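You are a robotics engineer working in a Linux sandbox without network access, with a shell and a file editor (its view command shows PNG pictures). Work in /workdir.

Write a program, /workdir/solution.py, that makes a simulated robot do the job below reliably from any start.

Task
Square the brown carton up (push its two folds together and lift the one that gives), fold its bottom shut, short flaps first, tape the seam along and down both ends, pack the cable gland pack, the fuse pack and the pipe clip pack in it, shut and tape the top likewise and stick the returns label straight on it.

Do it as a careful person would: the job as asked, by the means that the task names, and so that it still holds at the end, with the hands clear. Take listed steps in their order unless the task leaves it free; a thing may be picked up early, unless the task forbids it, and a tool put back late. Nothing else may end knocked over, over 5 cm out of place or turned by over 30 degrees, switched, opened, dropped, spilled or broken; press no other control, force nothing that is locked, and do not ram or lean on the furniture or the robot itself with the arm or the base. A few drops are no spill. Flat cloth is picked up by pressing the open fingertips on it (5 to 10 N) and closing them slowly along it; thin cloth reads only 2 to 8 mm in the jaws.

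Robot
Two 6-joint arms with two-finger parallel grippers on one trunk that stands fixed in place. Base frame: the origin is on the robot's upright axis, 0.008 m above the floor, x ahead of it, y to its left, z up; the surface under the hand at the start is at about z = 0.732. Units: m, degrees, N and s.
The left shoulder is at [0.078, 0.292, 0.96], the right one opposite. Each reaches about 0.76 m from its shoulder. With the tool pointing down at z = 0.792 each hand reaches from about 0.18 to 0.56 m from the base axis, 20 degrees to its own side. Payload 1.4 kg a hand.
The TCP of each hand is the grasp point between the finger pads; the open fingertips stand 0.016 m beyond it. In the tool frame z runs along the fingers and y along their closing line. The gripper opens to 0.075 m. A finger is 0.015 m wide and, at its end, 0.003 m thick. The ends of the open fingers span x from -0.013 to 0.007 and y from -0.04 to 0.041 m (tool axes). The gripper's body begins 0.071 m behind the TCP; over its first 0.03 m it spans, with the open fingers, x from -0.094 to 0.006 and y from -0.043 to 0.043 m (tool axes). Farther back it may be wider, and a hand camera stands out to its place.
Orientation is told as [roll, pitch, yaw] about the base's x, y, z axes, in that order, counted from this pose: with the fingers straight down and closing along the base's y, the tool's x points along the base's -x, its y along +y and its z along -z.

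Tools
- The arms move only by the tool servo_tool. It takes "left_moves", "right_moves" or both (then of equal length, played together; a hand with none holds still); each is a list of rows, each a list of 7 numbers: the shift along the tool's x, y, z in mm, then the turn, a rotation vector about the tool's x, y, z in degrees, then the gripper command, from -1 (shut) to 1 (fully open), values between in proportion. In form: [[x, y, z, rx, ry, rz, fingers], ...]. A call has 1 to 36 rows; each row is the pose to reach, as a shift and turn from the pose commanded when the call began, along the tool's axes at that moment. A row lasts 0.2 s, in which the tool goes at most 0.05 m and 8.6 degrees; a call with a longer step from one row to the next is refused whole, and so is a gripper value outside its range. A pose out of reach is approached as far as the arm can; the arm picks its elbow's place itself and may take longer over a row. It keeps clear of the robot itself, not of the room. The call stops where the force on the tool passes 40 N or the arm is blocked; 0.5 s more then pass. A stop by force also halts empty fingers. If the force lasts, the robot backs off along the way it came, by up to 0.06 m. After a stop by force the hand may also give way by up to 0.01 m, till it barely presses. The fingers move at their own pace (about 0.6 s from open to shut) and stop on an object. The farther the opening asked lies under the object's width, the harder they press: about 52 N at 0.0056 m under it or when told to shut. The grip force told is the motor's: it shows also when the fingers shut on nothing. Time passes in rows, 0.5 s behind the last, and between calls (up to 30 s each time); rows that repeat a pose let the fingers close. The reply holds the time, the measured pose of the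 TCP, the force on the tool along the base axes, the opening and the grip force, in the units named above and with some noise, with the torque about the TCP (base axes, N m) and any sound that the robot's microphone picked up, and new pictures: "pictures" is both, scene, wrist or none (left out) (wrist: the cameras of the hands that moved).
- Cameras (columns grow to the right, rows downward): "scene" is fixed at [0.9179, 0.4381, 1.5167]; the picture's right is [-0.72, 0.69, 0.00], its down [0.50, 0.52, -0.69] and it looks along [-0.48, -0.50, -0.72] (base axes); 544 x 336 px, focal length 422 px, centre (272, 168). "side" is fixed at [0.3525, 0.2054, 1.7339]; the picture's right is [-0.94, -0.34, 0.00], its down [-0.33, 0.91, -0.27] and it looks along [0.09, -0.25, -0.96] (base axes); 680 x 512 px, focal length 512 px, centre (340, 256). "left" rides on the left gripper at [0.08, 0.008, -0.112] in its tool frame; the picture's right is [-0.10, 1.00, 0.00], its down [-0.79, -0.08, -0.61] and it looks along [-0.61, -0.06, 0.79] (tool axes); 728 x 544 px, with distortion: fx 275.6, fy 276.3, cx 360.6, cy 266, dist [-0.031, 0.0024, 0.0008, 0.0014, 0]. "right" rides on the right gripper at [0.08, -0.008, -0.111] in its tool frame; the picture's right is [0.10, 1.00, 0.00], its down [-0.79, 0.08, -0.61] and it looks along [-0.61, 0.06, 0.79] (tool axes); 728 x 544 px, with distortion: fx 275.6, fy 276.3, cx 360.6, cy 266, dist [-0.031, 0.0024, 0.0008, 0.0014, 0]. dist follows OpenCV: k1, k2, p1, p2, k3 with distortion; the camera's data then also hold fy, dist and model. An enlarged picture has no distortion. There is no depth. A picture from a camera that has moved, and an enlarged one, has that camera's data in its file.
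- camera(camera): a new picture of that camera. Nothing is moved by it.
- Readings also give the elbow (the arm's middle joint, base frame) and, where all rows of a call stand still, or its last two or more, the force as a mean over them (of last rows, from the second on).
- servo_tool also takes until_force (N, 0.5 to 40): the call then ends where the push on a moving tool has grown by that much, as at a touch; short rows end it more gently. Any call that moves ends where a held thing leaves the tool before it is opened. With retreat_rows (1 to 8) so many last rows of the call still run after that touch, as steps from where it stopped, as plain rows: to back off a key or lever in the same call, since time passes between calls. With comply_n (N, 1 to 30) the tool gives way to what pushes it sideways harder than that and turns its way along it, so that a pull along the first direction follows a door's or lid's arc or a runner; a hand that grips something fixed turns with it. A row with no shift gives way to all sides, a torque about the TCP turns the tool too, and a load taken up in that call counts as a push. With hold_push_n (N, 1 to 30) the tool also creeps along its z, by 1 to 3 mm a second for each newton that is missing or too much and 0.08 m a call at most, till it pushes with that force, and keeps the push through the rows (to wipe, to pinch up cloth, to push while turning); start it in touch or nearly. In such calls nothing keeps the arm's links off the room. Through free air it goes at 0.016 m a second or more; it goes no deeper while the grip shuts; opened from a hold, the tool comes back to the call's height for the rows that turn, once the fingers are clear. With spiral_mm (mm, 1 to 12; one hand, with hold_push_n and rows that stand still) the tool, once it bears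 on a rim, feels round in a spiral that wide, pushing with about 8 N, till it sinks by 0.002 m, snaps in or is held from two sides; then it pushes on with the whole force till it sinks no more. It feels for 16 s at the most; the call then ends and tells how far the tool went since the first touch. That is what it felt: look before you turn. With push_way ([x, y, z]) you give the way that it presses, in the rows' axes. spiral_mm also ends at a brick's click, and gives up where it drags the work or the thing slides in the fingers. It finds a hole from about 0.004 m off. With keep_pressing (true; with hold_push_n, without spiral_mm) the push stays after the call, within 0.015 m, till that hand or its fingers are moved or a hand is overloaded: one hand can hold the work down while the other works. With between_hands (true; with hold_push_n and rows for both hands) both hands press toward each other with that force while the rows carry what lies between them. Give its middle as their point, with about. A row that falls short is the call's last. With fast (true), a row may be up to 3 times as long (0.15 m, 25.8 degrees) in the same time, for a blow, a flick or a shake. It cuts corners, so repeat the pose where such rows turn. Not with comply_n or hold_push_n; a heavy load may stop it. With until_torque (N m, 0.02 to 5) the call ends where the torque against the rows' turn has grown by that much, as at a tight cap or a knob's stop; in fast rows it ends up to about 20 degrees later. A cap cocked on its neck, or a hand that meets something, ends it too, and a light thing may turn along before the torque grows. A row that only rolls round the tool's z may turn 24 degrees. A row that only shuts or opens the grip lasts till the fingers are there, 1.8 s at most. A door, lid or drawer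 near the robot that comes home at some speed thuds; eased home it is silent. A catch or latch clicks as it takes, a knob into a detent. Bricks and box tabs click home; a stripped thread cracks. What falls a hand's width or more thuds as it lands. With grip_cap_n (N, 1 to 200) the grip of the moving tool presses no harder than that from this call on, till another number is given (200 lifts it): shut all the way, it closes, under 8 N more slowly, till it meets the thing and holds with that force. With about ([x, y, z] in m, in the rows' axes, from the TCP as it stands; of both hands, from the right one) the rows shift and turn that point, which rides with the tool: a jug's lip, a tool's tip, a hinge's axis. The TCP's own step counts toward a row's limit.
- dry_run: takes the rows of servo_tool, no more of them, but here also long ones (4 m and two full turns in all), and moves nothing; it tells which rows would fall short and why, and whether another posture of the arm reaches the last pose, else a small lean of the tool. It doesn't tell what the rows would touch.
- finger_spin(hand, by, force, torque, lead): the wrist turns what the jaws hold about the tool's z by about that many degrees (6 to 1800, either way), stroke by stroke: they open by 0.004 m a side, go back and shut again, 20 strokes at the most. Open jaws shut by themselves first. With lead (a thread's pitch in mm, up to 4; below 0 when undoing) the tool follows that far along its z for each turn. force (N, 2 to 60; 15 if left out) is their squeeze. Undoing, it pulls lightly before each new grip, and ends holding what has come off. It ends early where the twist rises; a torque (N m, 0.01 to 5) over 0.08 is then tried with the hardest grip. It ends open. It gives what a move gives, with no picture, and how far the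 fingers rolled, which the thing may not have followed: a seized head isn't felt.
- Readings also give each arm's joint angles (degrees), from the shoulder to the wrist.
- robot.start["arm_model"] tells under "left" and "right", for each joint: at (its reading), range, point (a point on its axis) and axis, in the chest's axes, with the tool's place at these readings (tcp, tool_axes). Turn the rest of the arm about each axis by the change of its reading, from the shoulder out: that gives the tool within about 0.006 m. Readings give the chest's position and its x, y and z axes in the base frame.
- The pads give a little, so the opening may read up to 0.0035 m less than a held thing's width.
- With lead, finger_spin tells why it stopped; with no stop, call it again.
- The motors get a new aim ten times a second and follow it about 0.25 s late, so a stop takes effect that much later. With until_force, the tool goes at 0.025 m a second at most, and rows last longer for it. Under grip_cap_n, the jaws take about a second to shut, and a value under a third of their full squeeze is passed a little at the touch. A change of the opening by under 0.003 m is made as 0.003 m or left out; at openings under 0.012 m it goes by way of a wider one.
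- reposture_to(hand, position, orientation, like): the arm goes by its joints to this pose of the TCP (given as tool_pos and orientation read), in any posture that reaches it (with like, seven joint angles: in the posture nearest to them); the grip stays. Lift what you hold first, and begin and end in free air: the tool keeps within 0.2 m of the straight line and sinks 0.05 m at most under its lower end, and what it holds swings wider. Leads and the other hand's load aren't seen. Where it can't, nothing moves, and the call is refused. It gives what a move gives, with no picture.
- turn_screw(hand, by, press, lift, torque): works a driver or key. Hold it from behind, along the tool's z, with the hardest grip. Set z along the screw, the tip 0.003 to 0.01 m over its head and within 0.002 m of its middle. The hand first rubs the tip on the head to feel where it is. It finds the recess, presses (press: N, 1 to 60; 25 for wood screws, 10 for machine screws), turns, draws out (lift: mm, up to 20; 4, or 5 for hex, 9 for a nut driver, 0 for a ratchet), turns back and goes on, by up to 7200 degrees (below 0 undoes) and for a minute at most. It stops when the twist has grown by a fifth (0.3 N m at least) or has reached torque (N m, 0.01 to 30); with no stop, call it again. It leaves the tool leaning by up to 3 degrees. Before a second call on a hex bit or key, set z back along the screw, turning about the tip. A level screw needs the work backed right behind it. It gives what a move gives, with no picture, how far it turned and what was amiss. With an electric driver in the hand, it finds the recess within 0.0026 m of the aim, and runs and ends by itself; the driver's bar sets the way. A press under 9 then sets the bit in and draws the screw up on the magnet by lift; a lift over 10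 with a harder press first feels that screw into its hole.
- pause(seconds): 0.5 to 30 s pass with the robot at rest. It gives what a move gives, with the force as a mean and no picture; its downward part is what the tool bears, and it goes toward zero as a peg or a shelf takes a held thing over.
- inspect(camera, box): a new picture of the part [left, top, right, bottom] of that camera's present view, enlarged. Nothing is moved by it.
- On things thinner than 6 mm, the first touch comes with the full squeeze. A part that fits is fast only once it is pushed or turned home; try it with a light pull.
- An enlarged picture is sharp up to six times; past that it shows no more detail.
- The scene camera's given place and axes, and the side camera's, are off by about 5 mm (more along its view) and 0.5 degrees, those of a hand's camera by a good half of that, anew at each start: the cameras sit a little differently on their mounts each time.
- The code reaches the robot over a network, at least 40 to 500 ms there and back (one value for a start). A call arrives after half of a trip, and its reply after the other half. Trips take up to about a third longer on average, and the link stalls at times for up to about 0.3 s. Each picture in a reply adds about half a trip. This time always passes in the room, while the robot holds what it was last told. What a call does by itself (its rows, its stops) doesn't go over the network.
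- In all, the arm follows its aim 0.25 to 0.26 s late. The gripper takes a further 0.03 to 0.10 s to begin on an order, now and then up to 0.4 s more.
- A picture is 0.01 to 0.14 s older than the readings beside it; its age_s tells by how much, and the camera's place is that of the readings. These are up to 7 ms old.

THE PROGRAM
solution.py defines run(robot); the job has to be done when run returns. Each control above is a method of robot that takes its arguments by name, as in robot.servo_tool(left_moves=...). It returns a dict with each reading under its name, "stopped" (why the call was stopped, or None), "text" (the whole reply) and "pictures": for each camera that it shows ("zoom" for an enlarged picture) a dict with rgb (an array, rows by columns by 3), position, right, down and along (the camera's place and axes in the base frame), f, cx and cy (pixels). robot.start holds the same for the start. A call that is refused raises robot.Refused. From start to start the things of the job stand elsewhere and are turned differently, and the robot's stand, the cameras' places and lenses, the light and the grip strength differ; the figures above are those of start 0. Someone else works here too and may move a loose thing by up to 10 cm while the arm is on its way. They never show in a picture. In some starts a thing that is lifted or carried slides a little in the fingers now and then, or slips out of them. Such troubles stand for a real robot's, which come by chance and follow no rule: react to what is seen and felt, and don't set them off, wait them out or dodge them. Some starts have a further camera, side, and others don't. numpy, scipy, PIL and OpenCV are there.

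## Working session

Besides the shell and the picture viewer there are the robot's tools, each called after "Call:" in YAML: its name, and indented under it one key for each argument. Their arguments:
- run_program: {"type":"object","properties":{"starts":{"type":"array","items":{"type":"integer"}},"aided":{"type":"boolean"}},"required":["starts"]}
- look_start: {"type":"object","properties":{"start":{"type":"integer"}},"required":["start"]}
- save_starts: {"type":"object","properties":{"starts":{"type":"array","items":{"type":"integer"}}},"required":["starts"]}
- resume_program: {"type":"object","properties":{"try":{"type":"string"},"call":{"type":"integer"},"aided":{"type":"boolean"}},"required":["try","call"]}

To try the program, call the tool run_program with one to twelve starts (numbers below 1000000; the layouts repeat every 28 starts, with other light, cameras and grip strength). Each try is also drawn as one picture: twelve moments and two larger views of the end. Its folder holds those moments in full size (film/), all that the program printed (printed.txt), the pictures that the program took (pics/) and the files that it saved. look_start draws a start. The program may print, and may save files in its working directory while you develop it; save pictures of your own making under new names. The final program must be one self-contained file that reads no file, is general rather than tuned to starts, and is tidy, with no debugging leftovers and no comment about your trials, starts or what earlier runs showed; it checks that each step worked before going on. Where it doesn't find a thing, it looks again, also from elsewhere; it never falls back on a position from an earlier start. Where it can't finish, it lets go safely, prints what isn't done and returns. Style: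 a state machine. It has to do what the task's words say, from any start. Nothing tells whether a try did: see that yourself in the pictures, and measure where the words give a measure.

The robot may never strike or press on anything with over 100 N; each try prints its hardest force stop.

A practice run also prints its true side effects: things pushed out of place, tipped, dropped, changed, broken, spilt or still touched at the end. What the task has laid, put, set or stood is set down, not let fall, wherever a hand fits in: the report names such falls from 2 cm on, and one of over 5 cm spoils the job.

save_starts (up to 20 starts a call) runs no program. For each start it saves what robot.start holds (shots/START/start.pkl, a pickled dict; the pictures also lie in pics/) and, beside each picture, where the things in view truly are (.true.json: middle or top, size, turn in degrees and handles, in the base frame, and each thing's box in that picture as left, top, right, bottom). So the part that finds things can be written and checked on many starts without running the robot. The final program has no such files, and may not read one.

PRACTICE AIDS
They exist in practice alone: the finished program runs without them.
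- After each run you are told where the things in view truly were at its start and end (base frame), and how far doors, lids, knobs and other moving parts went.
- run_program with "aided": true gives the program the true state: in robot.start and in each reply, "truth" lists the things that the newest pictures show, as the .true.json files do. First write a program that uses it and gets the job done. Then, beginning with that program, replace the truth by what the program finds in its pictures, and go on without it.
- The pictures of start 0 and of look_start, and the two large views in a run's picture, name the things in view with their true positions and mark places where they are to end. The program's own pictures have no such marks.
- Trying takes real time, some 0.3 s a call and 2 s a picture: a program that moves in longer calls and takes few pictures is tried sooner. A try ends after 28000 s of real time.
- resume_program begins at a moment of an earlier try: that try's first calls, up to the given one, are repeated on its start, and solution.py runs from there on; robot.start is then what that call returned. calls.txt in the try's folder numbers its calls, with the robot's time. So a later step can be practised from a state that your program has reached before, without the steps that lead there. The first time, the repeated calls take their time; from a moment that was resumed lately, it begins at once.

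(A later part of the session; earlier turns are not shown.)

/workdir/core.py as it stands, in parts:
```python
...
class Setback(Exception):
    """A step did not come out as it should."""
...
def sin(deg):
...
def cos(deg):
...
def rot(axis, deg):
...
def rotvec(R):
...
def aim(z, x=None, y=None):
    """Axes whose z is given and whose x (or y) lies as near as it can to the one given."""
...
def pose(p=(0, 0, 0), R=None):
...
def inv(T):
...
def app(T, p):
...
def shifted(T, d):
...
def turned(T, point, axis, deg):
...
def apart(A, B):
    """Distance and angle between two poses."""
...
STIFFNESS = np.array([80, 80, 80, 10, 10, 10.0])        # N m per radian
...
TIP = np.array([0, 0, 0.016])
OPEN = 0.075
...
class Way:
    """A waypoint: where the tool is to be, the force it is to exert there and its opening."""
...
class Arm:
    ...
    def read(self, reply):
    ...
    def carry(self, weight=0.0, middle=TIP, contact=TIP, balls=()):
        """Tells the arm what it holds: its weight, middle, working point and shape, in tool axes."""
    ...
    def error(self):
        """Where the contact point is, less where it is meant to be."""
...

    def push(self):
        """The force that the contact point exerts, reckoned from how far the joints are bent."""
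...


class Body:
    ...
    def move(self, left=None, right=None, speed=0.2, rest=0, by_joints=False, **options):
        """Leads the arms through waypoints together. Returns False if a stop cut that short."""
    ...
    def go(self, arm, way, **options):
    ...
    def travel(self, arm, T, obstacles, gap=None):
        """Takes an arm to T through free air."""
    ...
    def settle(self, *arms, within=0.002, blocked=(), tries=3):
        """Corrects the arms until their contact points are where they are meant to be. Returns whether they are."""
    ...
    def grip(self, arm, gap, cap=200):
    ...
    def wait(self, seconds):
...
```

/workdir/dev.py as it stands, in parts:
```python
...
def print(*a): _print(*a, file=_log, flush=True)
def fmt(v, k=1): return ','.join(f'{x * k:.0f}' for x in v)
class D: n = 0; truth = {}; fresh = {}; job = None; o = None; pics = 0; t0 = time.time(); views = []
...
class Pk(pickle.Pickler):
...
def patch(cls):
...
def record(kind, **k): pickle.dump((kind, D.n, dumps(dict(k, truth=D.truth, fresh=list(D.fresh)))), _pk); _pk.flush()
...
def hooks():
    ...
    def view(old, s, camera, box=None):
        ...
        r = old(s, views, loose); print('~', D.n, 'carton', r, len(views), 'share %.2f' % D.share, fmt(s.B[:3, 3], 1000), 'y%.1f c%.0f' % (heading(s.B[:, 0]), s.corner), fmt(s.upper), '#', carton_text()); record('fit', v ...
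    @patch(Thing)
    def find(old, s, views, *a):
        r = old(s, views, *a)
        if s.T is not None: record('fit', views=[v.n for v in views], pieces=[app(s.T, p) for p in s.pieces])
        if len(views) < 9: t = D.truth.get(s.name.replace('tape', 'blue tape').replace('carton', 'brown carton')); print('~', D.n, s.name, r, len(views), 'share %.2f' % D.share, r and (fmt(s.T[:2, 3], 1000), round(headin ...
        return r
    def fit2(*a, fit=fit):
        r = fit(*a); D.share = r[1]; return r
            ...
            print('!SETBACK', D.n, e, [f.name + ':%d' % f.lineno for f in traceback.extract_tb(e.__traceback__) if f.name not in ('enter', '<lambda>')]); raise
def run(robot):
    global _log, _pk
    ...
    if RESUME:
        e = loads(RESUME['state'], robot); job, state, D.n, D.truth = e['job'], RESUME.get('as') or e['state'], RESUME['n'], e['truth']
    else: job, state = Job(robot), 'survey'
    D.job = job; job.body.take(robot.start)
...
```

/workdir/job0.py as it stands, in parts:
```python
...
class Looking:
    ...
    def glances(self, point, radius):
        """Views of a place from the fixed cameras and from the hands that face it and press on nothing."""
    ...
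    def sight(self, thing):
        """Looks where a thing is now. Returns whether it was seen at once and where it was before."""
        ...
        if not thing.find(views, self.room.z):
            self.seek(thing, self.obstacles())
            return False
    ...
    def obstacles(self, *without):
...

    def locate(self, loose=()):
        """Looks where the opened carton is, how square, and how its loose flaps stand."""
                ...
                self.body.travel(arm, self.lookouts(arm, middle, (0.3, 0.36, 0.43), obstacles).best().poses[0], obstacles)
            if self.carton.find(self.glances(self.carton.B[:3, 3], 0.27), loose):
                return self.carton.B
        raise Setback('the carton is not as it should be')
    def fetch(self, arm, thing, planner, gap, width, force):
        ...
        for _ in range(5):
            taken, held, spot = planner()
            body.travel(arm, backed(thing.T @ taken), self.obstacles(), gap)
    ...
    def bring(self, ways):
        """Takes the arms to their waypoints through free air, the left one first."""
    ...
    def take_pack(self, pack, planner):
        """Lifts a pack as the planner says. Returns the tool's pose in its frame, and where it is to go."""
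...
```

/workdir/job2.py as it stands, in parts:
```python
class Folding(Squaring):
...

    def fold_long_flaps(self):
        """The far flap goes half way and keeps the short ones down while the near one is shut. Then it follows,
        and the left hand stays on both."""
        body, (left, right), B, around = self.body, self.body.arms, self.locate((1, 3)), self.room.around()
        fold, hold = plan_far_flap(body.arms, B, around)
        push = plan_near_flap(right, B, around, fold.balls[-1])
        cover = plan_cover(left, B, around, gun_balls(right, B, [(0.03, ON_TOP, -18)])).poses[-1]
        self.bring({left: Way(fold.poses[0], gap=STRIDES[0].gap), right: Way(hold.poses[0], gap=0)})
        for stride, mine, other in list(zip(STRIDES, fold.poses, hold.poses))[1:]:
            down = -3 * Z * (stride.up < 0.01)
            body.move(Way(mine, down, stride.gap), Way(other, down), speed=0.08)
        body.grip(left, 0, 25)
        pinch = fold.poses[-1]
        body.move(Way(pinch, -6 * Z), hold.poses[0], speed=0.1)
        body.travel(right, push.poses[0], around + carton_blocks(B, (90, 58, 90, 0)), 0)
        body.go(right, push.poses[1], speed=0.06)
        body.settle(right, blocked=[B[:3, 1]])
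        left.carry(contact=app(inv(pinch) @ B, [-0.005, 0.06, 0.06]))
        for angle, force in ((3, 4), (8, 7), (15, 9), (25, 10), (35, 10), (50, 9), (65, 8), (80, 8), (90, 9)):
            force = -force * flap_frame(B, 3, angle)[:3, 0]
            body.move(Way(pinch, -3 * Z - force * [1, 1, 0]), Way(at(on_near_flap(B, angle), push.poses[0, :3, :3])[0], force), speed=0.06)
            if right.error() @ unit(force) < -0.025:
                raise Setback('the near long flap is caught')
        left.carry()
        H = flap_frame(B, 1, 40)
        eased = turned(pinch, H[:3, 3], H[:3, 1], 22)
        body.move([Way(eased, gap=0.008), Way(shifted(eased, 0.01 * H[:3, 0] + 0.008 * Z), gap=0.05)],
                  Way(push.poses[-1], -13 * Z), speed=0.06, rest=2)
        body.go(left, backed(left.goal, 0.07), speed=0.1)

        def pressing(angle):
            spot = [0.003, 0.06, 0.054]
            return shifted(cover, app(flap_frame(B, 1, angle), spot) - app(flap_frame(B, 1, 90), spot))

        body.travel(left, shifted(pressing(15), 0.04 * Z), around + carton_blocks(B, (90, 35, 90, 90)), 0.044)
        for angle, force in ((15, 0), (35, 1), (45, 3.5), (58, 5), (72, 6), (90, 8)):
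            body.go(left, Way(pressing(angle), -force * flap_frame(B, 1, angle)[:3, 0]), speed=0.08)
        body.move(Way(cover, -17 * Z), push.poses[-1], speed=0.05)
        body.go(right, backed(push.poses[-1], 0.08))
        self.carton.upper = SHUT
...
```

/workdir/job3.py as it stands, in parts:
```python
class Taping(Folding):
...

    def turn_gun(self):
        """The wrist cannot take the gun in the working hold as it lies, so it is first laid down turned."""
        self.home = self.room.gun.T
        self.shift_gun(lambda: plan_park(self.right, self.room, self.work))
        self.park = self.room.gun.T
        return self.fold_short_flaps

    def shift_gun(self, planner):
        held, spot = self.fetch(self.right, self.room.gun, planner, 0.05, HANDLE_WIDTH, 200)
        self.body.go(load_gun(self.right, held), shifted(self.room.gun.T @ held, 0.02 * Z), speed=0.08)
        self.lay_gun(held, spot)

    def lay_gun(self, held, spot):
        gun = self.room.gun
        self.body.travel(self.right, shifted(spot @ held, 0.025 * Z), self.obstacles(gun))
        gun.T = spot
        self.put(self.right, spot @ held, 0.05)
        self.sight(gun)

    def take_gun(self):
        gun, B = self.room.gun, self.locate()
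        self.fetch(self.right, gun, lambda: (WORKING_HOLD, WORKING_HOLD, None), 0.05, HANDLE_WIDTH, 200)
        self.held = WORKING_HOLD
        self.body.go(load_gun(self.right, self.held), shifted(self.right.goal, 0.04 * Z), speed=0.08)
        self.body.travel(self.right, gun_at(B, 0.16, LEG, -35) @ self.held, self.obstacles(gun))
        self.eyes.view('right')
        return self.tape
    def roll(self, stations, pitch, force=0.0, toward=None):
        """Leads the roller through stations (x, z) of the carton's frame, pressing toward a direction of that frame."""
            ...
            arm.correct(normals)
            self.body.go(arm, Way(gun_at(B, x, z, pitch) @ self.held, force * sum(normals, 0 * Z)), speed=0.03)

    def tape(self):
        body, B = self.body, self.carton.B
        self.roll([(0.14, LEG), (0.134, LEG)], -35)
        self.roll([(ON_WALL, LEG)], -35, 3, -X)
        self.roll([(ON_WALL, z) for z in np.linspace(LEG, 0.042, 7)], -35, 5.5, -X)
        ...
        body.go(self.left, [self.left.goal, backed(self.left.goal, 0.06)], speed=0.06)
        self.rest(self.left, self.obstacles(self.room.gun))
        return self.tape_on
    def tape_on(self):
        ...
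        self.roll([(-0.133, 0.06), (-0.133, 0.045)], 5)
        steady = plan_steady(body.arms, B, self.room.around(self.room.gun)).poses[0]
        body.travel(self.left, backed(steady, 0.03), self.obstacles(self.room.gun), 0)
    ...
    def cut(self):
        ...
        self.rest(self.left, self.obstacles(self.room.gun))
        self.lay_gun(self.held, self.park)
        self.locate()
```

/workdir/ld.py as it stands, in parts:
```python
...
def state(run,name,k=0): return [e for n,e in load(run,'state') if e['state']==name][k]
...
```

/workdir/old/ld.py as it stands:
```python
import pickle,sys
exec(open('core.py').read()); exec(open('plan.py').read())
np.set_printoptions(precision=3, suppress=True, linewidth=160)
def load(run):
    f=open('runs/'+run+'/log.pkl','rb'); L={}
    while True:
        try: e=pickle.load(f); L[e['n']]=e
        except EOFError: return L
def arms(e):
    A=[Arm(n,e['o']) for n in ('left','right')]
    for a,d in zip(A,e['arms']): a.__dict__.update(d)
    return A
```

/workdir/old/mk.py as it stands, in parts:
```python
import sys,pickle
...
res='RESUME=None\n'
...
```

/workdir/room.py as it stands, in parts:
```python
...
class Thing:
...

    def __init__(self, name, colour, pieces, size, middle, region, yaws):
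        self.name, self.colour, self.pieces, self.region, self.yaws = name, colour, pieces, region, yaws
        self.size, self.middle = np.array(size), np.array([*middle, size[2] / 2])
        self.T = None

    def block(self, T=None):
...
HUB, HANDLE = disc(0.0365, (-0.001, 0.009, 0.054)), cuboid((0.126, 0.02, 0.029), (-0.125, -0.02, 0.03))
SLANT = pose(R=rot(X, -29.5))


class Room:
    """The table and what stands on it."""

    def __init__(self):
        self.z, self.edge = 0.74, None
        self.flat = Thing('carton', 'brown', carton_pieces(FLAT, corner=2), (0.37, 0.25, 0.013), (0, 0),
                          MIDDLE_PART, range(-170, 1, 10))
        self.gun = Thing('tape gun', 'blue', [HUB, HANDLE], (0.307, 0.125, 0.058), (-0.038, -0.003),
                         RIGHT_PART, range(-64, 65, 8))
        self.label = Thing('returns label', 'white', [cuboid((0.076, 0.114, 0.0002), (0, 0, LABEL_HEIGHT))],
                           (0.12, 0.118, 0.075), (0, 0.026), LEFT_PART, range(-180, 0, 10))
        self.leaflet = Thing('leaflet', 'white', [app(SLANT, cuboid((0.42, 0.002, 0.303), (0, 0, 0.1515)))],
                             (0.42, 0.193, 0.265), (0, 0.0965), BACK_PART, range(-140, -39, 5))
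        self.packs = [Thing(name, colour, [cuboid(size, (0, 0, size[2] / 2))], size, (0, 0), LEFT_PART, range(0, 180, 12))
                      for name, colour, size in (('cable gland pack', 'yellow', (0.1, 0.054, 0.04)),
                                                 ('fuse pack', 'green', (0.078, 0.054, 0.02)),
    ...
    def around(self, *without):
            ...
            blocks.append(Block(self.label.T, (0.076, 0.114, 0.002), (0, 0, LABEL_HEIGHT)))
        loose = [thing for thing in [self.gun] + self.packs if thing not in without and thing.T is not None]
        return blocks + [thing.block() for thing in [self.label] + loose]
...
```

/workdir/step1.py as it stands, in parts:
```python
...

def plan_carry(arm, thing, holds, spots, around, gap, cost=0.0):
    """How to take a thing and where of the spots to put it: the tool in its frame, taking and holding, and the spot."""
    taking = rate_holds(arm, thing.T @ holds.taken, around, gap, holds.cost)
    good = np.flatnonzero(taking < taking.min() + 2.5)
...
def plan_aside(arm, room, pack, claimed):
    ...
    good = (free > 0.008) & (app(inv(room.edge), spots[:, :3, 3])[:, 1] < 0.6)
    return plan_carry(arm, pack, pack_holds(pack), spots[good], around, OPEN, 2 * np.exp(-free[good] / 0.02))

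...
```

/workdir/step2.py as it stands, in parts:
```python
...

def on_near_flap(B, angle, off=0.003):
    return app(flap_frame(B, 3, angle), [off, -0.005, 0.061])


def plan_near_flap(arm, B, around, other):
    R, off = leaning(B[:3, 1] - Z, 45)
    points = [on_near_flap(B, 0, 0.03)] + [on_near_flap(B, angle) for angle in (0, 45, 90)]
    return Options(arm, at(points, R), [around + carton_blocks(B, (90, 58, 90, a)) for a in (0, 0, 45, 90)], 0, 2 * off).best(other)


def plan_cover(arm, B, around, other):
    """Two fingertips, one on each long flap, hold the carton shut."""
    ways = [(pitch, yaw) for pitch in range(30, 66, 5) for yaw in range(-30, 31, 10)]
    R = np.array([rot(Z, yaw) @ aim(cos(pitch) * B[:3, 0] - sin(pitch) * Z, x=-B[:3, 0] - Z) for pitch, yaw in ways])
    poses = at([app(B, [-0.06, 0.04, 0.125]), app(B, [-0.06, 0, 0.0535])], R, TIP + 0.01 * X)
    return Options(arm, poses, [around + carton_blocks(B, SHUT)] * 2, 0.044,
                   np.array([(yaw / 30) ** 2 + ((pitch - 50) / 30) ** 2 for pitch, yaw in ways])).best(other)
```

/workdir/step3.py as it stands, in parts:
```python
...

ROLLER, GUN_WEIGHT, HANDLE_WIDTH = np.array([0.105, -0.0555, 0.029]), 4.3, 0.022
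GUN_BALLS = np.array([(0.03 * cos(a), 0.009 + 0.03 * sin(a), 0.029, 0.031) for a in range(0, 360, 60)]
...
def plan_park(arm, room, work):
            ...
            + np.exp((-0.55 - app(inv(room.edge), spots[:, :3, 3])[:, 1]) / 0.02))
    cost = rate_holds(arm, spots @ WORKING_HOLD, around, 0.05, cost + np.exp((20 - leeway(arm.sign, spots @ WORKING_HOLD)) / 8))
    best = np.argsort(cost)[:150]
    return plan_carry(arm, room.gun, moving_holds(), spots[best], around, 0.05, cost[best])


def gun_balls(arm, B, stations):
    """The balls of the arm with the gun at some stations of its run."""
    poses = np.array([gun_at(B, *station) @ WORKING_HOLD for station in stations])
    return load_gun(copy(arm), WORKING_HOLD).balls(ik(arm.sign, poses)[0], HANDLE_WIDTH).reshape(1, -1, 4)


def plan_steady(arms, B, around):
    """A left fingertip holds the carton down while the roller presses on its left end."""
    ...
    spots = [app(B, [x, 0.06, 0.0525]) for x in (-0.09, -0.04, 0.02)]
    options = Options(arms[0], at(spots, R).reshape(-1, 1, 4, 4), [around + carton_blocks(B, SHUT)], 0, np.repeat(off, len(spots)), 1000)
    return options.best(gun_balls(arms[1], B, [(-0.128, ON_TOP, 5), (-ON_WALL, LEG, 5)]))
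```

View /workdir/v/m.png

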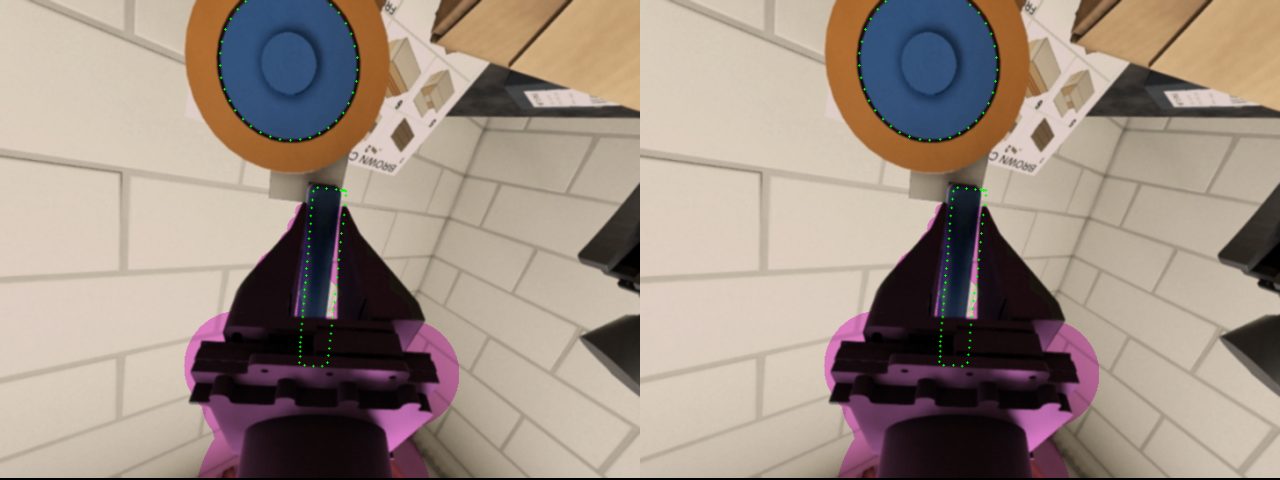

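```bash
cd /workdir && python3 - <<'E'
from sub import *
import re
# ---- things that are carried
sub('room.py','''    def __init__(self, name, colour, pieces, size, middle, region, yaws):
        self.name, self.colour, self.pieces, self.region, self.yaws = name, colour, pieces, region, yaws
        self.size, self.middle = np.array(size), np.array([*middle, size[2] / 2])
        self.T = None
''','''    def __init__(self, name, colour, pieces, size, middle, region, yaws, load=None):
        self.name, self.colour, self.pieces, self.region, self.yaws = name, colour, pieces, region, yaws
        self.size, self.middle, self.load = np.array(size), np.array([*middle, size[2] / 2]), load
        self.T = self.held = None

    def burden(self, arm, held):
        """Tells an arm that it holds the thing, with the tool at this pose in the thing's frame."""
        H, load = inv(held), self.load
        arm.carry(load.weight, app(H, load.middle), app(H, load.contact), np.column_stack([app(H, load.balls[:, :3]), load.balls[:, 3]]))
        return arm

    def find_hold(self, view, tool):
        """Between the jaws the thing can have slid and swung. Returns the tool's pose in its frame, or None."""
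        def hold(x):
            return self.held @ pose(x[:3], rot(Y, x[3]))

        x, share = max((fit([view], lambda x: [app(tool @ inv(hold(x)), piece) for piece in self.pieces], self.colour, guess,
                            (0.02, 0.002, 0.02, 10), (0.016, 0.008, 0.004, 0.002))
                        for guess in [np.zeros(4), *np.diag([0.02, 0, -0.02, 15])[[0, 2, 3]], *np.diag([-0.02, 0, 0, -15])[[0, 3]]]),
                       key=lambda found: found[1])
        return hold(x * [1, 0, 1, 1]) if share > 0.5 else None
''','''SLANT = pose(R=rot(X, -29.5))
''','''SLANT = pose(R=rot(X, -29.5))
ROLLER = np.array([0.105, -0.0555, 0.029])

# What matters in carrying a thing: its weight and middle, its working point, balls that enclose it, its width
# between the jaws, and how wide they open and how hard they grip for it.
Load = namedtuple('Load', 'weight middle contact balls width gap force')
GUN = Load(4.3, [0, -0.01, 0.029], ROLLER,
           np.array([(0.03 * cos(a), 0.009 + 0.03 * sin(a), 0.029, 0.031) for a in range(0, 360, 60)]
                    + [(0.07, -0.04, 0.029, 0.028), (0.092, -0.05, 0.015, 0.016), (0.092, -0.05, 0.043, 0.016)]
                    + [(x, -0.02, 0.029, 0.018) for x in (-0.08, -0.11, -0.14, -0.17)]), 0.022, 0.05, 200)


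def pack_load(size):
    radius = size[2] / 2
    balls = [(x, y, radius, radius) for x in np.linspace(-1, 1, 4) * (size[0] / 2 - 0.7 * radius)
             for y in np.array([-1, 1]) * (size[1] / 2 - 0.7 * radius)]
    return Load(1.0, radius * Z, radius * Z, np.array(balls), size[1], OPEN, 25)
''',"RIGHT_PART, range(-64, 65, 8))","RIGHT_PART, range(-64, 65, 8), GUN)","size, (0, 0), LEFT_PART, range(0, 180, 12))","size, (0, 0), LEFT_PART, range(0, 180, 12), pack_load(size))")
s=open('step3.py').read()
s=re.sub(r'ROLLER, GUN_WEIGHT.*?(?=ON_WALL, ON_TOP)','',s,flags=re.S)
s=re.sub(r'def load_gun.*?(?=def gun_at)','',s,flags=re.S)
s=s.replace('def gun_balls(arm, B, stations):','def gun_balls(arm, gun, B, stations):').replace('load_gun(copy(arm), WORKING_HOLD)','gun.burden(copy(arm), WORKING_HOLD)').replace('HANDLE_WIDTH','GUN.width')
s=s.replace('def plan_steady(arms, B, around):','def plan_steady(arm, B, around, other):').replace('Options(arms[0], at(spots','Options(arm, at(spots').replace("options.best(gun_balls(arms[1], B, [(-0.128, ON_TOP, 5), (-ON_WALL, LEG, 5)]))","options.best(other)")
s=s.replace("around, 0.05, cost[best])","around, cost[best])").replace("around, 0.05, cost +","around, GUN.gap, cost +")
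open('step3.py','w').write(s)
sub('step1.py','def plan_carry(arm, thing, holds, spots, around, gap, cost=0.0):','def plan_carry(arm, thing, holds, spots, around, cost=0.0):','''    taking = rate_holds(arm, thing.T @ holds.taken, around, gap, holds.cost)''','''    gap = thing.load.gap
    taking = rate_holds(arm, thing.T @ holds.taken, around, gap, holds.cost)''',"spots[good], around, OPEN, 2 *","spots[good], around, 2 *")
put('job0.py','''
    def fetch(self, arm, thing, planner):
        """Lifts a thing as the planner says, and returns where that has it go. If it slides in the fingers it is taken anew."""
        body, load = self.body, thing.load
        for _ in range(7):
            taken, thing.held, spot = planner()
            body.travel(arm, backed(thing.T @ taken), self.obstacles(), load.gap)
            if not self.sight(thing):
                continue
            T = thing.T @ taken
            body.go(arm, backed(T, 0.05), speed=0.1)
            body.settle(arm)
            body.go(arm, T, speed=0.06)
            if np.linalg.norm(arm.error()) < 0.012:
                body.settle(arm, tries=1)
                if abs(body.grip(arm, 0, load.force) - load.width) < 0.005:
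                    body.go(thing.burden(arm, thing.held), shifted(T, 0.018 * Z), speed=0.08)
                    if self.feel(arm, thing) < 0.008:
                        return spot
                    if thing.held is not None:
                        body.go(arm, shifted(arm.goal, (thing.T - arm.T @ inv(thing.held))[2, 3] * Z), speed=0.05)
            self.release(arm, thing)
            self.sight(thing)
        raise Setback('the %s cannot be taken' % thing.name)

    def feel(self, arm, thing):
        """Looks how a thing lies in the hand. Returns how far it has slid, which is endless if it is gone."""
        was = thing.held
        arm.carry()
        thing.held = thing.find_hold(self.eyes.view(arm.name), arm.T) if arm.gap > 0.01 else None
        if thing.held is None:
            return np.inf
        thing.burden(arm, thing.held)
        distance, angle = apart(was, thing.held)
        return max(distance, angle / 1000)

    def release(self, arm, thing):
        arm.carry()
        thing.held = None
        self.body.go(arm, arm.goal)
        self.body.grip(arm, thing.load.gap)
        self.body.go(arm, backed(arm.goal), speed=0.1)

    def put(self, arm, thing, spot):
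        """Carries what an arm holds to a spot, sets it down and lets go of it."""
        body = self.body
        body.travel(arm, shifted(spot @ thing.held, 0.025 * Z), self.obstacles(thing))
        if self.feel(arm, thing) == np.inf:
            raise Setback('the %s has slipped from the hand' % thing.name)
        body.go(arm, shifted(spot @ thing.held, 0.012 * Z), speed=0.1)
        body.settle(arm)
        body.go(arm, shifted(spot @ thing.held, -0.001 * Z), speed=0.04)
        self.release(arm, thing)
        thing.T = spot
        self.sight(thing)
''')
s=open('job0.py').read()
s=re.sub(r'    def take_pack.*?(?=    def put_aside)','',s,flags=re.S)
s=re.sub(r'        held, spot = self.take_pack.*?self.sight\(pack\)\n','        self.put(arm, pack, self.fetch(arm, pack, lambda: plan_aside(arm, room, pack, claimed)))\n',s,flags=re.S)
s=s.replace('''            if self.carton.find(self.glances(self.carton.B[:3, 3], 0.27), loose):
''','''            if self.glimpse(loose):
''').replace('''    def locate(self''','''    def glimpse(self, loose=()):
        return self.carton.find(self.glances(self.carton.B[:3, 3], 0.27), loose)

    def locate(self''')
open('job0.py','w').write(s)
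put('job3.py','''
    def turn_gun(self):
        """The wrist cannot take the gun in the working hold as it lies, so it is first laid down turned."""
        gun = self.room.gun
        self.home = gun.T
        self.park = self.fetch(self.right, gun, lambda: plan_park(self.right, self.room, self.work))
        self.put(self.right, gun, self.park)
        return self.fold_short_flaps

    def take_gun(self):
        self.fetch(self.right, self.room.gun, lambda: (WORKING_HOLD, WORKING_HOLD, None))
        return self.cover

    def cover(self):
        """The left hand shuts both long flaps and stays on them."""
        body, arm, gun, B = self.body, self.left, self.room.gun, self.locate((1, 3))
        R = plan_cover(arm, B, self.room.around(), gun_balls(self.right, gun, B, [(0.03, ON_TOP, -18)])).poses[0, :3, :3]
        first = covering(B, R, 15)
        body.travel(arm, shifted(first.T, 0.04 * Z), self.obstacles(), OPEN)
        for angle, down, across in ((15, 0, 0), (30, 1, 0.5), (42, 3, 1.5), (54, 6, 1.5), (66, 11, 1), (78, 14, 0), (90, 17, 0)):
            body.go(arm, covering(B, R, angle, -down * Z - across * B[:3, 1]), speed=0.06)
            body.settle(arm, within=0.005, blocked=[Z] * int(arm.error()[2] < 0), tries=2)
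        self.carton.upper = SHUT
        self.glimpse()
        return self.tape
''')
s=open('job3.py').read()
s=re.sub(r'    def shift_gun.*?(?=    def take_gun)','',s,flags=re.S)
s=s.replace("self.held, force","self.room.gun.held, force").replace("self.obstacles(self.room.gun)","self.obstacles()").replace("self.lay_gun(self.held, self.park)","self.put(self.right, self.room.gun, self.park)")
s=s.replace("plan_steady(body.arms, B, self.room.around(self.room.gun))","plan_steady(self.left, B, self.room.around(), gun_balls(self.right, self.room.gun, B, [(-0.128, ON_TOP, 5), (-ON_WALL, LEG, 5)]))")
s=s.replace('''        self.roll([(0.14, LEG), (0.134, LEG)], -35)
''','''        body.travel(self.right, gun_at(B, 0.16, LEG, -35) @ self.room.gun.held, self.obstacles())
        self.feel(self.right, self.room.gun)
        self.roll([(0.14, LEG), (0.134, LEG)], -35)
''').replace('''speed=0.03)
''','''speed=0.03)
            if arm.gap < 0.01:
                raise Setback('the tape gun has slipped from the hand')
''')
open('job3.py','w').write(s)
sub('room.py',"if thing not in without and thing.T is not None]","if thing not in without and thing.T is not None and thing.held is None]")
sub('job0.py',"""            taken, thing.held, spot = planner()""","""            taken, held, spot = planner()""","""                    body.go(thing.burden(arm, thing.held), shifted""","""                    thing.held = held
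                    body.go(thing.burden(arm, held), shifted""","0.025 * Z), self.obstacles(thing))","0.025 * Z), self.obstacles())")
put('step2.py','''
def on_near_flap(B, angle, off=0.003):
    return app(flap_frame(B, 3, angle), [off, -0.005, 0.06])


def covering(B, R, angle, force=0 * Z):
    """Two fingertips, one on each long flap. While the far flap stands too wide for that, only it is touched."""
    _, y, z = app(flap_frame(pose(), 1, angle), [0.003, 0, np.interp(angle, [40, 90], [0.061, 0.057])])
    across = abs(R[:, 1] @ B[:3, 1])
    gap = min(OPEN, 2 * y / across)
    return Way(at(app(B, [-0.06, y - gap * across / 2, z]), R, TIP + 0.008 * X)[0], force, gap)


def plan_cover(arm, B, around, other):
    ways = [(pitch, yaw) for pitch in range(30, 66, 5) for yaw in range(-30, 31, 10)]
    poses = []
    for pitch, yaw in ways:
        R = rot(Z, yaw) @ aim(cos(pitch) * B[:3, 0] - sin(pitch) * Z, x=-B[:3, 0] - Z)
        poses.append([shifted(covering(B, R, 15).T, 0.04 * Z), covering(B, R, 90).T])
    return Options(arm, poses, [around + carton_blocks(B, SHUT)] * 2, 0.044,
                   np.array([(yaw / 30) ** 2 + ((pitch - 50) / 30) ** 2 for pitch, yaw in ways])).best(other)
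''')
put('job2.py','''
    def fold_long_flaps(self):
        """The far flap goes half way and keeps the short ones down while the near one is shut. Let go, they spring
        back only part of the way."""
        body, (left, right), B, around = self.body, self.body.arms, self.locate((1, 3)), self.room.around()
        fold, hold = plan_far_flap(body.arms, B, around)
        self.bring({left: Way(fold.poses[0], gap=STRIDES[0].gap), right: Way(hold.poses[0], gap=0)})
        for stride, mine, other in list(zip(STRIDES, fold.poses, hold.poses))[1:]:
            down = -3 * Z * (stride.up < 0.01)
            body.move(Way(mine, down, stride.gap), Way(other, down), speed=0.08)
        body.grip(left, 0, 25)
        pinch = shifted(left.goal, left.error())
        body.move(Way(pinch, -4 * Z), hold.poses[0], speed=0.1)
        self.carton.upper = (90, 57, 90, 0)
        push = plan_near_flap(right, B, around, fold.balls[-1]).poses[0]
        body.travel(right, push, around + carton_blocks(B, self.carton.upper), 0)
        self.glimpse()
        B, force = self.carton.B, 0
        body.go(right, at(on_near_flap(B, 0, 0.008), push[:3, :3])[0], speed=0.06)
        body.settle(right, blocked=[B[:3, 1]])
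        left.carry(contact=app(inv(pinch) @ B, [-0.005, 0.06, 0.06]))
        for angle, more in ((3, 4), (8, 2.5), (15, 1), (25, 0.5), (35, 0), (50, 0), (65, 0), (80, 0), (90, 1)):
            inward, force = -flap_frame(B, 3, angle)[:3, 0], force + more
            body.move(Way(pinch, -3 * Z - force * inward * [1, 1, 0]), Way(at(on_near_flap(B, angle), push[:3, :3])[0], force * inward), speed=0.06)
            force -= 80 * (right.error() - left.error() * [1, 1, 0]) @ inward
            if force > 16:
                raise Setback('the near long flap is caught')
        left.carry()
        H = flap_frame(B, 1, 40)
        eased = turned(pinch, H[:3, 3], H[:3, 1], 22)
        body.move([Way(eased, gap=0.008), Way(shifted(eased, 0.01 * H[:3, 0] + 0.012 * Z), gap=0.05)],
                  Way(right.goal, -(force + 3) * Z), speed=0.06, rest=2)
        body.go(left, backed(left.goal, 0.07), speed=0.1)
        body.wait(4)
        body.go(right, [Way(T, -down * Z) for T, down in zip(at([on_near_flap(B, angle) for angle in (75, 55, 40)], push[:3, :3]), (2, 0, 0))], speed=0.08)
        body.go(right, backed(right.goal, 0.05), speed=0.1)
        self.carton.upper = (88, 32, 88, 53)
        return self.take_gun
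''')
sub('dev.py','''    def fit2(''','''    @patch(Thing)
    def find_hold(old, s, view, tool):
        r = old(s, view, tool); t = D.fresh.get(s.name.replace('tape', 'blue tape'))
        if r is not None: record('fit', views=[view.n], pieces=[app(tool @ inv(r), p) for p in s.pieces]); d = inv(s.held) @ r
        print('~', D.n, 'hold', r is not None and (fmt(d[:3, 3], 1000), fmt(rotvec(d[:3, :3])), fmt(app(tool @ inv(r), s.middle), 1000)), t and (fmt(t['centre'], 1000), t['tilt'])); return r
    def fit2(''')
E
python3 mk.py 069_start47 fold_long_flaps
```

```text
resume 069_start47 139
```

```bash
cd /workdir && python3 - <<'E'
from sub import *
sub('dev.py','''def run(robot):''','''def upgrade(room):
    things = lambda r: [r.flat, r.gun, r.label, r.leaflet] + r.packs
    for old, new in zip(things(room), things(Room())): old.__dict__ = {**new.__dict__, **{k: v for k, v in old.__dict__.items() if k in ('T', 'held')}}
    return room
def run(robot):''',"RESUME['n'], e['truth']\n","RESUME['n'], e['truth']; upgrade(job.room)\n")
E
python3 mk.py 069_start47 fold_long_flaps; python3 -m pyflakes solution.py 2>/dev/null | head
```

```text
resume 069_start47 139
```

Call:
resume_program:
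  try: "069_start47"
  call: 139
  aided: true

```text
start 47: the program ran to its end; ended at 432 s after 112 calls; force stops 0; side effects: pk carton back bottom is still touched; pk gun is still touched; pk carton left bottom is still touched; picture: runs/070_start47/film.png
truly, at the start (base frame, m): brown carton middle [0.483, -0.108, 0.741], turned -93.0 degrees; cable gland pack middle [0.333, 0.147, 0.759], turned -81.0 degrees; brown carton inside top [0.438, -0.106, 0.818], turned -93.0 degrees; fuse pack middle [0.45, 0.123, 0.749], turned -141.0 degrees; pipe clip pack middle [0.387, 0.307, 0.758], turned -129.0 degrees; returns label middle [0.557, 0.201, 0.814], turned -91.0 degrees; brown carton left bottom flap middle [0.399, -0.069, 0.747], turned to 0.0 degrees (shut 90.0, open 0.0); brown carton front bottom flap middle [0.394, -0.104, 0.741], turned to 0.0 degrees (shut 90.0, open 0.0); brown carton back bottom flap middle [0.387, -0.254, 0.75], turned to 0.0 degrees (shut 90.0, open 0.0); brown carton left wall middle [0.484, -0.073, 0.747], turned to 2.0 degrees (shut 90.0, open 0.0); brown carton right bottom flap middle [0.389, -0.289, 0.744], turned to -0.0 degrees (shut 90.0, open 0.0); brown carton back wall middle [0.476, -0.258, 0.75], turned to 178.0 degrees (shut 90.0, open 0.0); brown carton right wall middle [0.474, -0.293, 0.744], turned to 2.0 degrees (shut 90.0, open 0.0); brown carton left top flap middle [0.569, -0.077, 0.747], turned to 0.0 degrees (shut 90.0, open 0.0); brown carton front top flap middle [0.571, -0.112, 0.741], turned to 0.0 degrees (shut 90.0, open 0.0); brown carton back top flap middle [0.565, -0.262, 0.75], turned to 0.0 degrees (shut 90.0, open 0.0)
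truly, at the end (base frame, m): brown carton middle [0.263, -0.088, 0.996], turned -39.0 degrees; cable gland pack middle [0.32, 0.329, 0.759], turned -98.0 degrees; brown carton inside top [0.321, -0.021, 0.999], turned -39.0 degrees; fuse pack middle [0.45, 0.123, 0.749], turned -141.0 degrees; pipe clip pack middle [0.411, 0.363, 0.758], turned -128.0 degrees; returns label middle [0.557, 0.201, 0.814], turned -91.0 degrees; blue tape gun middle [0.358, -0.229, 0.97], turned -136.0 degrees; brown carton left bottom flap middle [0.288, 0.013, 1.056], turned to 73.9 degrees (shut 90.0, open 0.0); brown carton back bottom flap middle [0.382, 0.046, 0.998], turned to -2.8 degrees (shut 90.0, open 0.0); brown carton back wall middle [0.314, 0.046, 0.94], turned to 91.6 degrees (shut 90.0, open 0.0); brown carton left wall middle [0.224, 0.032, 1.043], turned to 88.4 degrees (shut 90.0, open 0.0); brown carton front bottom flap middle [0.33, -0.088, 1.054], turned to 1.9 degrees (shut 90.0, open 0.0); brown carton right bottom flap middle [0.38, -0.057, 0.957], turned to 65.3 degrees (shut 90.0, open 0.0); brown carton right wall middle [0.352, -0.073, 0.893], turned to 88.4 degrees (shut 90.0, open 0.0); brown carton left top flap middle [0.16, 0.033, 0.988], turned to 0.0 degrees (shut 90.0, open 0.0); brown carton back top flap middle [0.246, 0.046, 0.882], turned to 1.4 degrees (shut 90.0, open 0.0)
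truly, parts that move: brown carton left bottom flap turns from 90 (shut) to 0 (open) degrees: 0 at the start, 0 to 125 on the way, 73.9 at the end; brown carton front bottom flap turns from 90 (shut) to 0 (open) degrees: 0 at the start, -0.3 to 16.3 on the way, 1.9 at the end; brown carton back bottom flap turns from 90 (shut) to 0 (open) degrees: 0 at the start, -2.8 to 56.8 on the way, -2.8 at the end; brown carton left wall turns from 90 (shut) to 0 (open) degrees: 2 at the start, 2 to 92.3 on the way, 88.4 at the end; brown carton right bottom flap turns from 90 (shut) to 0 (open) degrees: -0 at the start, -0 to 111.3 on the way, 65.3 at the end; brown carton back wall turns from 90 (shut) to 0 (open) degrees: 178 at the start, 87.7 to 178 on the way, 91.6 at the end; brown carton right wall turns from 90 (shut) to 0 (open) degrees: 2 at the start, 2 to 92.3 on the way, 88.4 at the end; brown carton left top flap turns from 90 (shut) to 0 (open) degrees: 0 at the start, 0 to 0 on the way, 0 at the end
```

```bash
cd /workdir && ./lg 070_47 fold_long_flaps zz eF | cut -c1-6500
```

```text
= 139 fold_long_flaps 23s wall 90 lbf=65 rbf=66 @432,-135,866 y-50 t90 | ~ 143 carton True 4 share 0.81 428,-134,865 y-48.9 c90 68,-5,68,2 w90 lb65 rb66 @432,-135,866 y-50 t90 | 146 fold_long_flaps l0,1,-1 F3,-3,-1 r0,0,-2 F-1,0,2 | 147 l-4,2,-8 F2,-2,-4 r-3,0,-5 F0,0,-2 lb89 rb97 | 148 l0,5,-7 F-6,4,0 r-2,-1,-5 F0,0,-2 w88 bb7 lb91 @430,-138,866 y-49 | !STOP 149 stopped in row 5 (left hand): the held thing left the tool; the commanded pose is now the measured one | 150 l-1,4,-7 F-3,2,-1 r-2,0,-6 F0,0,-2 w87 bb49 lb90 rb98 @430,-142,867 y-47 | 151 grip l-2,4,-9 F-3,2,-1 bb56 lb91 rb99 @430,-141,867 | 152 fold_long_flaps l-2,0,-1 F-1,1,-3 r-2,0,-2 F-1,0,1 rb93 @428,-143,870 y-48 |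 ~ 156 carton True 3 share 0.70 423,-142,865 y-48.4 c86 90,57,90,0 | 157 r0,0,-2 F1,0,-1 rb92 | 158 settle r1,0,2 F0,0,0 | 159 r2,0,2 F1,1,-1 | 160 r1,1,-0 F1,1,-1 | 161 fold_long_flaps l-6,-5,1 F-4,0,-3 r4,2,1 F3,2,-1 fb9 ft2 rb91 @426,-145,870 | 162 l-7,-6,1 F-5,-2,-3 r3,3,1 F4,3,-1 fb13 | 163 l-6,-5,1 F-5,-2,-3 r-1,-1,-4 F6,5,-4 fb15 @428,-144,870 | 164 l-3,-1,1 F-4,-2,-3 r-8,-5,-13 F5,5,-2 bb57 bt2 fb16 @431,-141,870 y-47 | 165 l1,3,1 F-4,-2,-3 r-15,-9,-20 F7,6,-4 bt3 fb15 ft-2 @436,-137,870 y-46 | 166 l5,8,1 F-5,-2,-3 r-27,-18,-34 F7,6,-4 fb6 ft-3 @440,-132,871 y-45 | 167 l10,14,1 F-4,-2,-3 r-29,-18,-30 F8,7,-9 bt5 fb4 ft-7 rb89 @446,-128,870 y-43 | 168 l17,26,-0 F-3,-3,-3 r-22,-14,-18 F8,7,-12 bt7 ft-14 lb93 @456,-116,868 y-41 | 169 l21,32,-1 F-3,-3,-3 r-17,-11,-12 F8,6,-14 ft-20 lb94 @460,-110,866 y-40 t89 | 170 l2,0,2 F3,-3,-2 r-30,-15,-38 F1,1,-4 w88 bb31 fb6 ft-6 lb82 rb88 @466,-109,865 y-33 t90 | 171 l0,1,-2 F-2,1,1 @466,-108,865 y-34 | 173 r-1,1,-0 F-1,-1,2 bb30 fb4 @468,-106,865 | 174 r-1,1,-0 F-1,-1,1 | = 174 take_gun 86s wall 88 bbf=30 fbf=4 ftf=-6 lbf=82 rbf=88 @468,-106,865 y-34 t90 | ~ 177 tape gun True 2 share 0.97 ('426,-522', 39) ('403,-547,768', 39.0) | 178 fetch r-1,-1,-2 F1,0,-1 | 179 settle r-3,5,-3 F0,0,0 | 180 r1,0,-2 F0,0,1 | 181 fetch r1,-1,1 F1,0,-0 | 182 grip r0,0,1 F1,0,-1 | 183 fetch r-1,4,-1 F0,0,-0 | ~ 184 hold ('-2,0,-1', '0,1,0', '399,-543,783') ('403,-545,782', 1) | = 184 cover 99s wall 88 bbf=30 fbf=4 ftf=-6 lbf=82 rbf=88 @468,-106,865 y-34 t90 | ~ 187 carton True 3 share 0.65 462,-104,865 y-33.3 c87 88,30,88,31 | 189 cover l-2,-2,-4 F-2,2,4 | 190 l-3,2,-9 F0,0,1 @466,-108,866 y-33 | 191 l-9,1,-15 F-1,0,-0 bb31 @458,-124,866 y-29 | 192 settle l-7,0,-20 F-2,3,3 @456,-128,866 y-28 | 193 l-3,1,-24 F-2,2,3 @457,-130,866 | 194 cover l-6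,10,-34 F0,-2,-2 @454,-136,866 y-26 | 195 settle l-6,7,-41 F0,-1,-1 @454,-142,866 y-25 | 196 l-6,6,-41 F-1,-1,-1 | 197 cover l-5,7,-34 F0,-1,-7 w89 bb25 bt-2 lb88 rb86 @452,-148,866 y-26 | 198 settle l-4,7,-38 F-1,-1,-6 bb24 lb99 @451,-148,866 | 199 l-4,7,-39 F-2,-1,-6 bb23 lb100 | 200 cover l-7,10,-40 F0,-1,-10 w90 bb18 bt-3 lb125 rb80 @446,-154,866 y-29 | 201 settle l-7,9,-40 F1,-2,-11 | 202 l-7,9,-40 F1,-3,-12 | 203 cover l-9,8,-31 F2,-5,-17 w92 bb17 bt-4 fb3 lb124 rb75 @444,-159,866 y-31 | 204 settle l-9,8,-33 F4,-7,-19 | 205 l-9,7,-32 F5,-8,-21 | ~ 207 carton False 2 share 0.54 462,-104,865 y-33.3 c87 90,90,90,90 | = 207 tape 145s wall 92 bbf=17 btf=-4 fbf=3 lbf=124 rbf=75 @444,-159,866 y-31 t90 | ~ 209 hold ('1,0,4', '0,3,0', '620,-206,1009') ('623,-206,1006', 90) | 210 roll r-6,-2,-6 F0,0,-1 | 211 r3,2,5 F0,0,-0 | 212 r6,0,4 F-2,2,-2 @443,-159,866 | 213 r4,2,3 F-4,3,-3 | 214 r0,-2,-3 F-5,2,-0 bt-5 lb123 @440,-161,866 y-33 | 215 r1,-2,0 F-5,2,1 lb122 | 216 r1,-1,1 F-5,3,0 | 217 r1,-1,1 F-5,3,1 | 218 r2,0,-2 F-5,3,1 | 219 r2,0,-1 F-5,3,0 | 220 r2,-1,3 F-1,1,-1 | 221 r0,-2,-2 F0,0,-0 | 222 r-2,1,-3 F0,0,-1 | 223 r0,0,-4 F0,0,-0 @440,-162,866 | 224 r6,-6,2 F0,1,-0 | 225 r12,-11,6 F-1,1,1 | 226 r9,-13,3 F-3,2,-1 @440,-162,865 | 227 r7,-12,-0 F-4,2,-3 @439,-162,865 | 228 r15,-18,-1 F-6,2,-1 bt-6 fb2 @438,-162,865 | 229 r17,-27,-0 F-8,4,0 bt-7 @434,-164,866 y-34 | 230 r15,-30,-2 F-9,5,1 bb16 bt-6 rb72 @426,-162,866 y-35 | 231 r20,-37,-3 F-11,6,3 @425,-162,866 | 232 r24,-46,-2 F-12,6,3 bt-8 @421,-164,866 y-36 | 233 r28,-56,1 F-13,7,3 bt-9 @418,-166,867 y-37 | 234 r31,-65,5 F-14,8,4 bt-10 @413,-168,867 y-38 | 237 tape l-8,-11,-1 F1,2,1 lb92 @348,-106,891 y-46 t91 | !STOP 238 stopped in row 7 (left hand): the held thing left the tool; the commanded pose is now the measured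 one | = 239 tape_on 235s wall 88 lbf=75 rbf=65 @291,226,938 y7 t88 | ~ 242 carton False 3 share 0.08 462,-104,865 y-33.3 c87 90,90,90,90 w88 lb75 rb65 @291,226,938 y7 t88 | ~ 246 carton False 3 share 0.14 462,-104,865 y-33.3 c87 90,90,90,90 w87 lb74 @309,4,954 y-27 t106 | ~ 251 carton False 4 share 0.13 462,-104,865 y-33.3 c87 90,90,90,90 w88 bb-3 fb2 @288,-21,968 y-39 t110 | !SETBACK 251 the carton is not as it should be ['tape_on:1774', 'locate:1501'] | = end 251 266s wall 88 bbf=-3 fbf=2 lbf=74 rbf=65 @288,-21,968 y-39 t110
```

```bash
cd /workdir && python3 - <<'E'
exec(open('ld.py').read())
for run,ns in (('069_start47',range(156,166)),('070_start47',range(160,170))):
    B=state(run,'fold_long_flaps')['job'].carton.B
    for n,e in load(run,'move'):
        if n in ns:
            a=e['arms'][1]; R=B[:3,:3].T@a.T[:3,:3]; T=e['truth']; f=T['brown carton front bottom flap']; ang=f['now']
            H=flap_frame(B,3,ang); H[:3,3]=np.array(f['centre'])-[.005,-.001,0]-.0375*H[:3,2]
            print(n,ang,'tip',fmt(app(inv(H)@a.T,TIP),1000),'F',(H[:3,:3].T@a.push()).round(1), (R.T.round(2).tolist(),a.q.round()) if n==ns[0] else '')
E
```

```text
156 3.2 tip 4,-6,60 F [-2.9  0.3 -1.2] ([[-0.19, -0.62, -0.76], [-0.98, 0.16, 0.11], [0.05, 0.77, -0.64]], array([ 10., -23., 132.,  24.,  69., -10.]))
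157 10.6 tip 2,-3,62 F [-5.1  0.2 -0.5] 
158 17.6 tip 1,-0,69 F [-7.9  0.2 -0.2] 
159 27.5 tip -1,-1,70 F [-7.5  0.1  1.6] 
160 38.5 tip -0,-1,71 F [-9.7  0.1  2. ] 
161 46.4 tip -1,-0,71 F [-11.4   0.1   2.3] 
162 60.9 tip 1,-2,70 F [-8.8 -0.1  2.4] 
163 76.9 tip 3,-1,69 F [-7.9 -0.4  2.6] 
164 90.3 tip 4,-5,72 F [-7.3 -0.2  1.8] 
165 90.3 tip 2,-3,76 F [-11.2   0.    2.3] 
160 0.1 tip 7,1,54 F [-1.2  0.2 -1.3] ([[-0.19, -0.62, -0.76], [-0.98, 0.16, 0.11], [0.05, 0.77, -0.64]], array([  8., -24., 133.,  25.,  67., -12.]))
161 9.1 tip 3,3,56 F [-3.9  0.2 -0.1] 
162 13.3 tip 1,2,56 F [-5.7  0.3 -0.1] 
163 15.3 tip 1,2,50 F [-8.5  0.3 -1.6] 
164 16.3 tip 2,-2,38 F [-7.3  0.  -0.2] 
165 14.6 tip 2,-4,25 F [-9.3  0.2 -1.6] 
166 5.9 tip 4,-7,0 F [-9.5 -0.1 -3.3] 
167 4.4 tip 3,-11,-8 F [-11.4   0.3  -8.5] 
168 4.0 tip 5,-12,-8 F [-11.3   0.6 -11. ] 
169 3.9 tip 5,-11,-9 F [-11.    0.7 -13. ] 
```

```bash
cd /workdir && python3 - <<'E'
from sub import *
import re
sub('core.py','''    def push(self):''','''    def resistance(self, direction):
        """The force that the contact point meets along a direction, reckoned from how far it lags."""
        levers = self.levers(self.q, self.contact)
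        give = levers.T / STIFFNESS @ levers @ direction
        return self.force @ direction - give @ self.error() / (give @ give)

    def push(self):''')
s=open('job2.py').read()
s=s.replace("pinch = shifted(left.goal, left.error())","pinch = left.T").replace("Way(pinch, -4 * Z), hold","Way(pinch, -5 * Z), hold")
s=re.sub(r"        for angle, more in \(\(3, 4\).*?caught'\)\n",'''        for angle in (4, 9, 15, 22, 30, 38, 46, 55, 65, 75, 84, 90):
            inward, force = -flap_frame(B, 3, angle)[:3, 0], force + np.interp(angle, [15, 30], [2.3, 0.5])
            spot = on_near_flap(B, angle) + left.error() * [1, 1, 0]
            body.move(Way(pinch, -5 * Z - force * inward * [0.75, 0.75, 0]), Way(at(spot, push[:3, :3])[0], force * inward), speed=0.06)
            force = right.resistance(inward)
            if force > 18 or np.linalg.norm(right.error()) > 0.025:
                raise Setback('the near long flap is caught')
''',s,flags=re.S)
open('job2.py','w').write(s)
sub('step2.py',"[off, -0.005, 0.06]","[off, -0.005, 0.058]")
sub('job3.py','''        self.carton.upper = SHUT
''','''            if abs(arm.error()[2]) > 0.022:
                raise Setback('the long flaps do not shut')
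        self.carton.upper = SHUT
''')
E
python3 mk.py 069_start47 fold_long_flaps
```

```text
resume 069_start47 139
```

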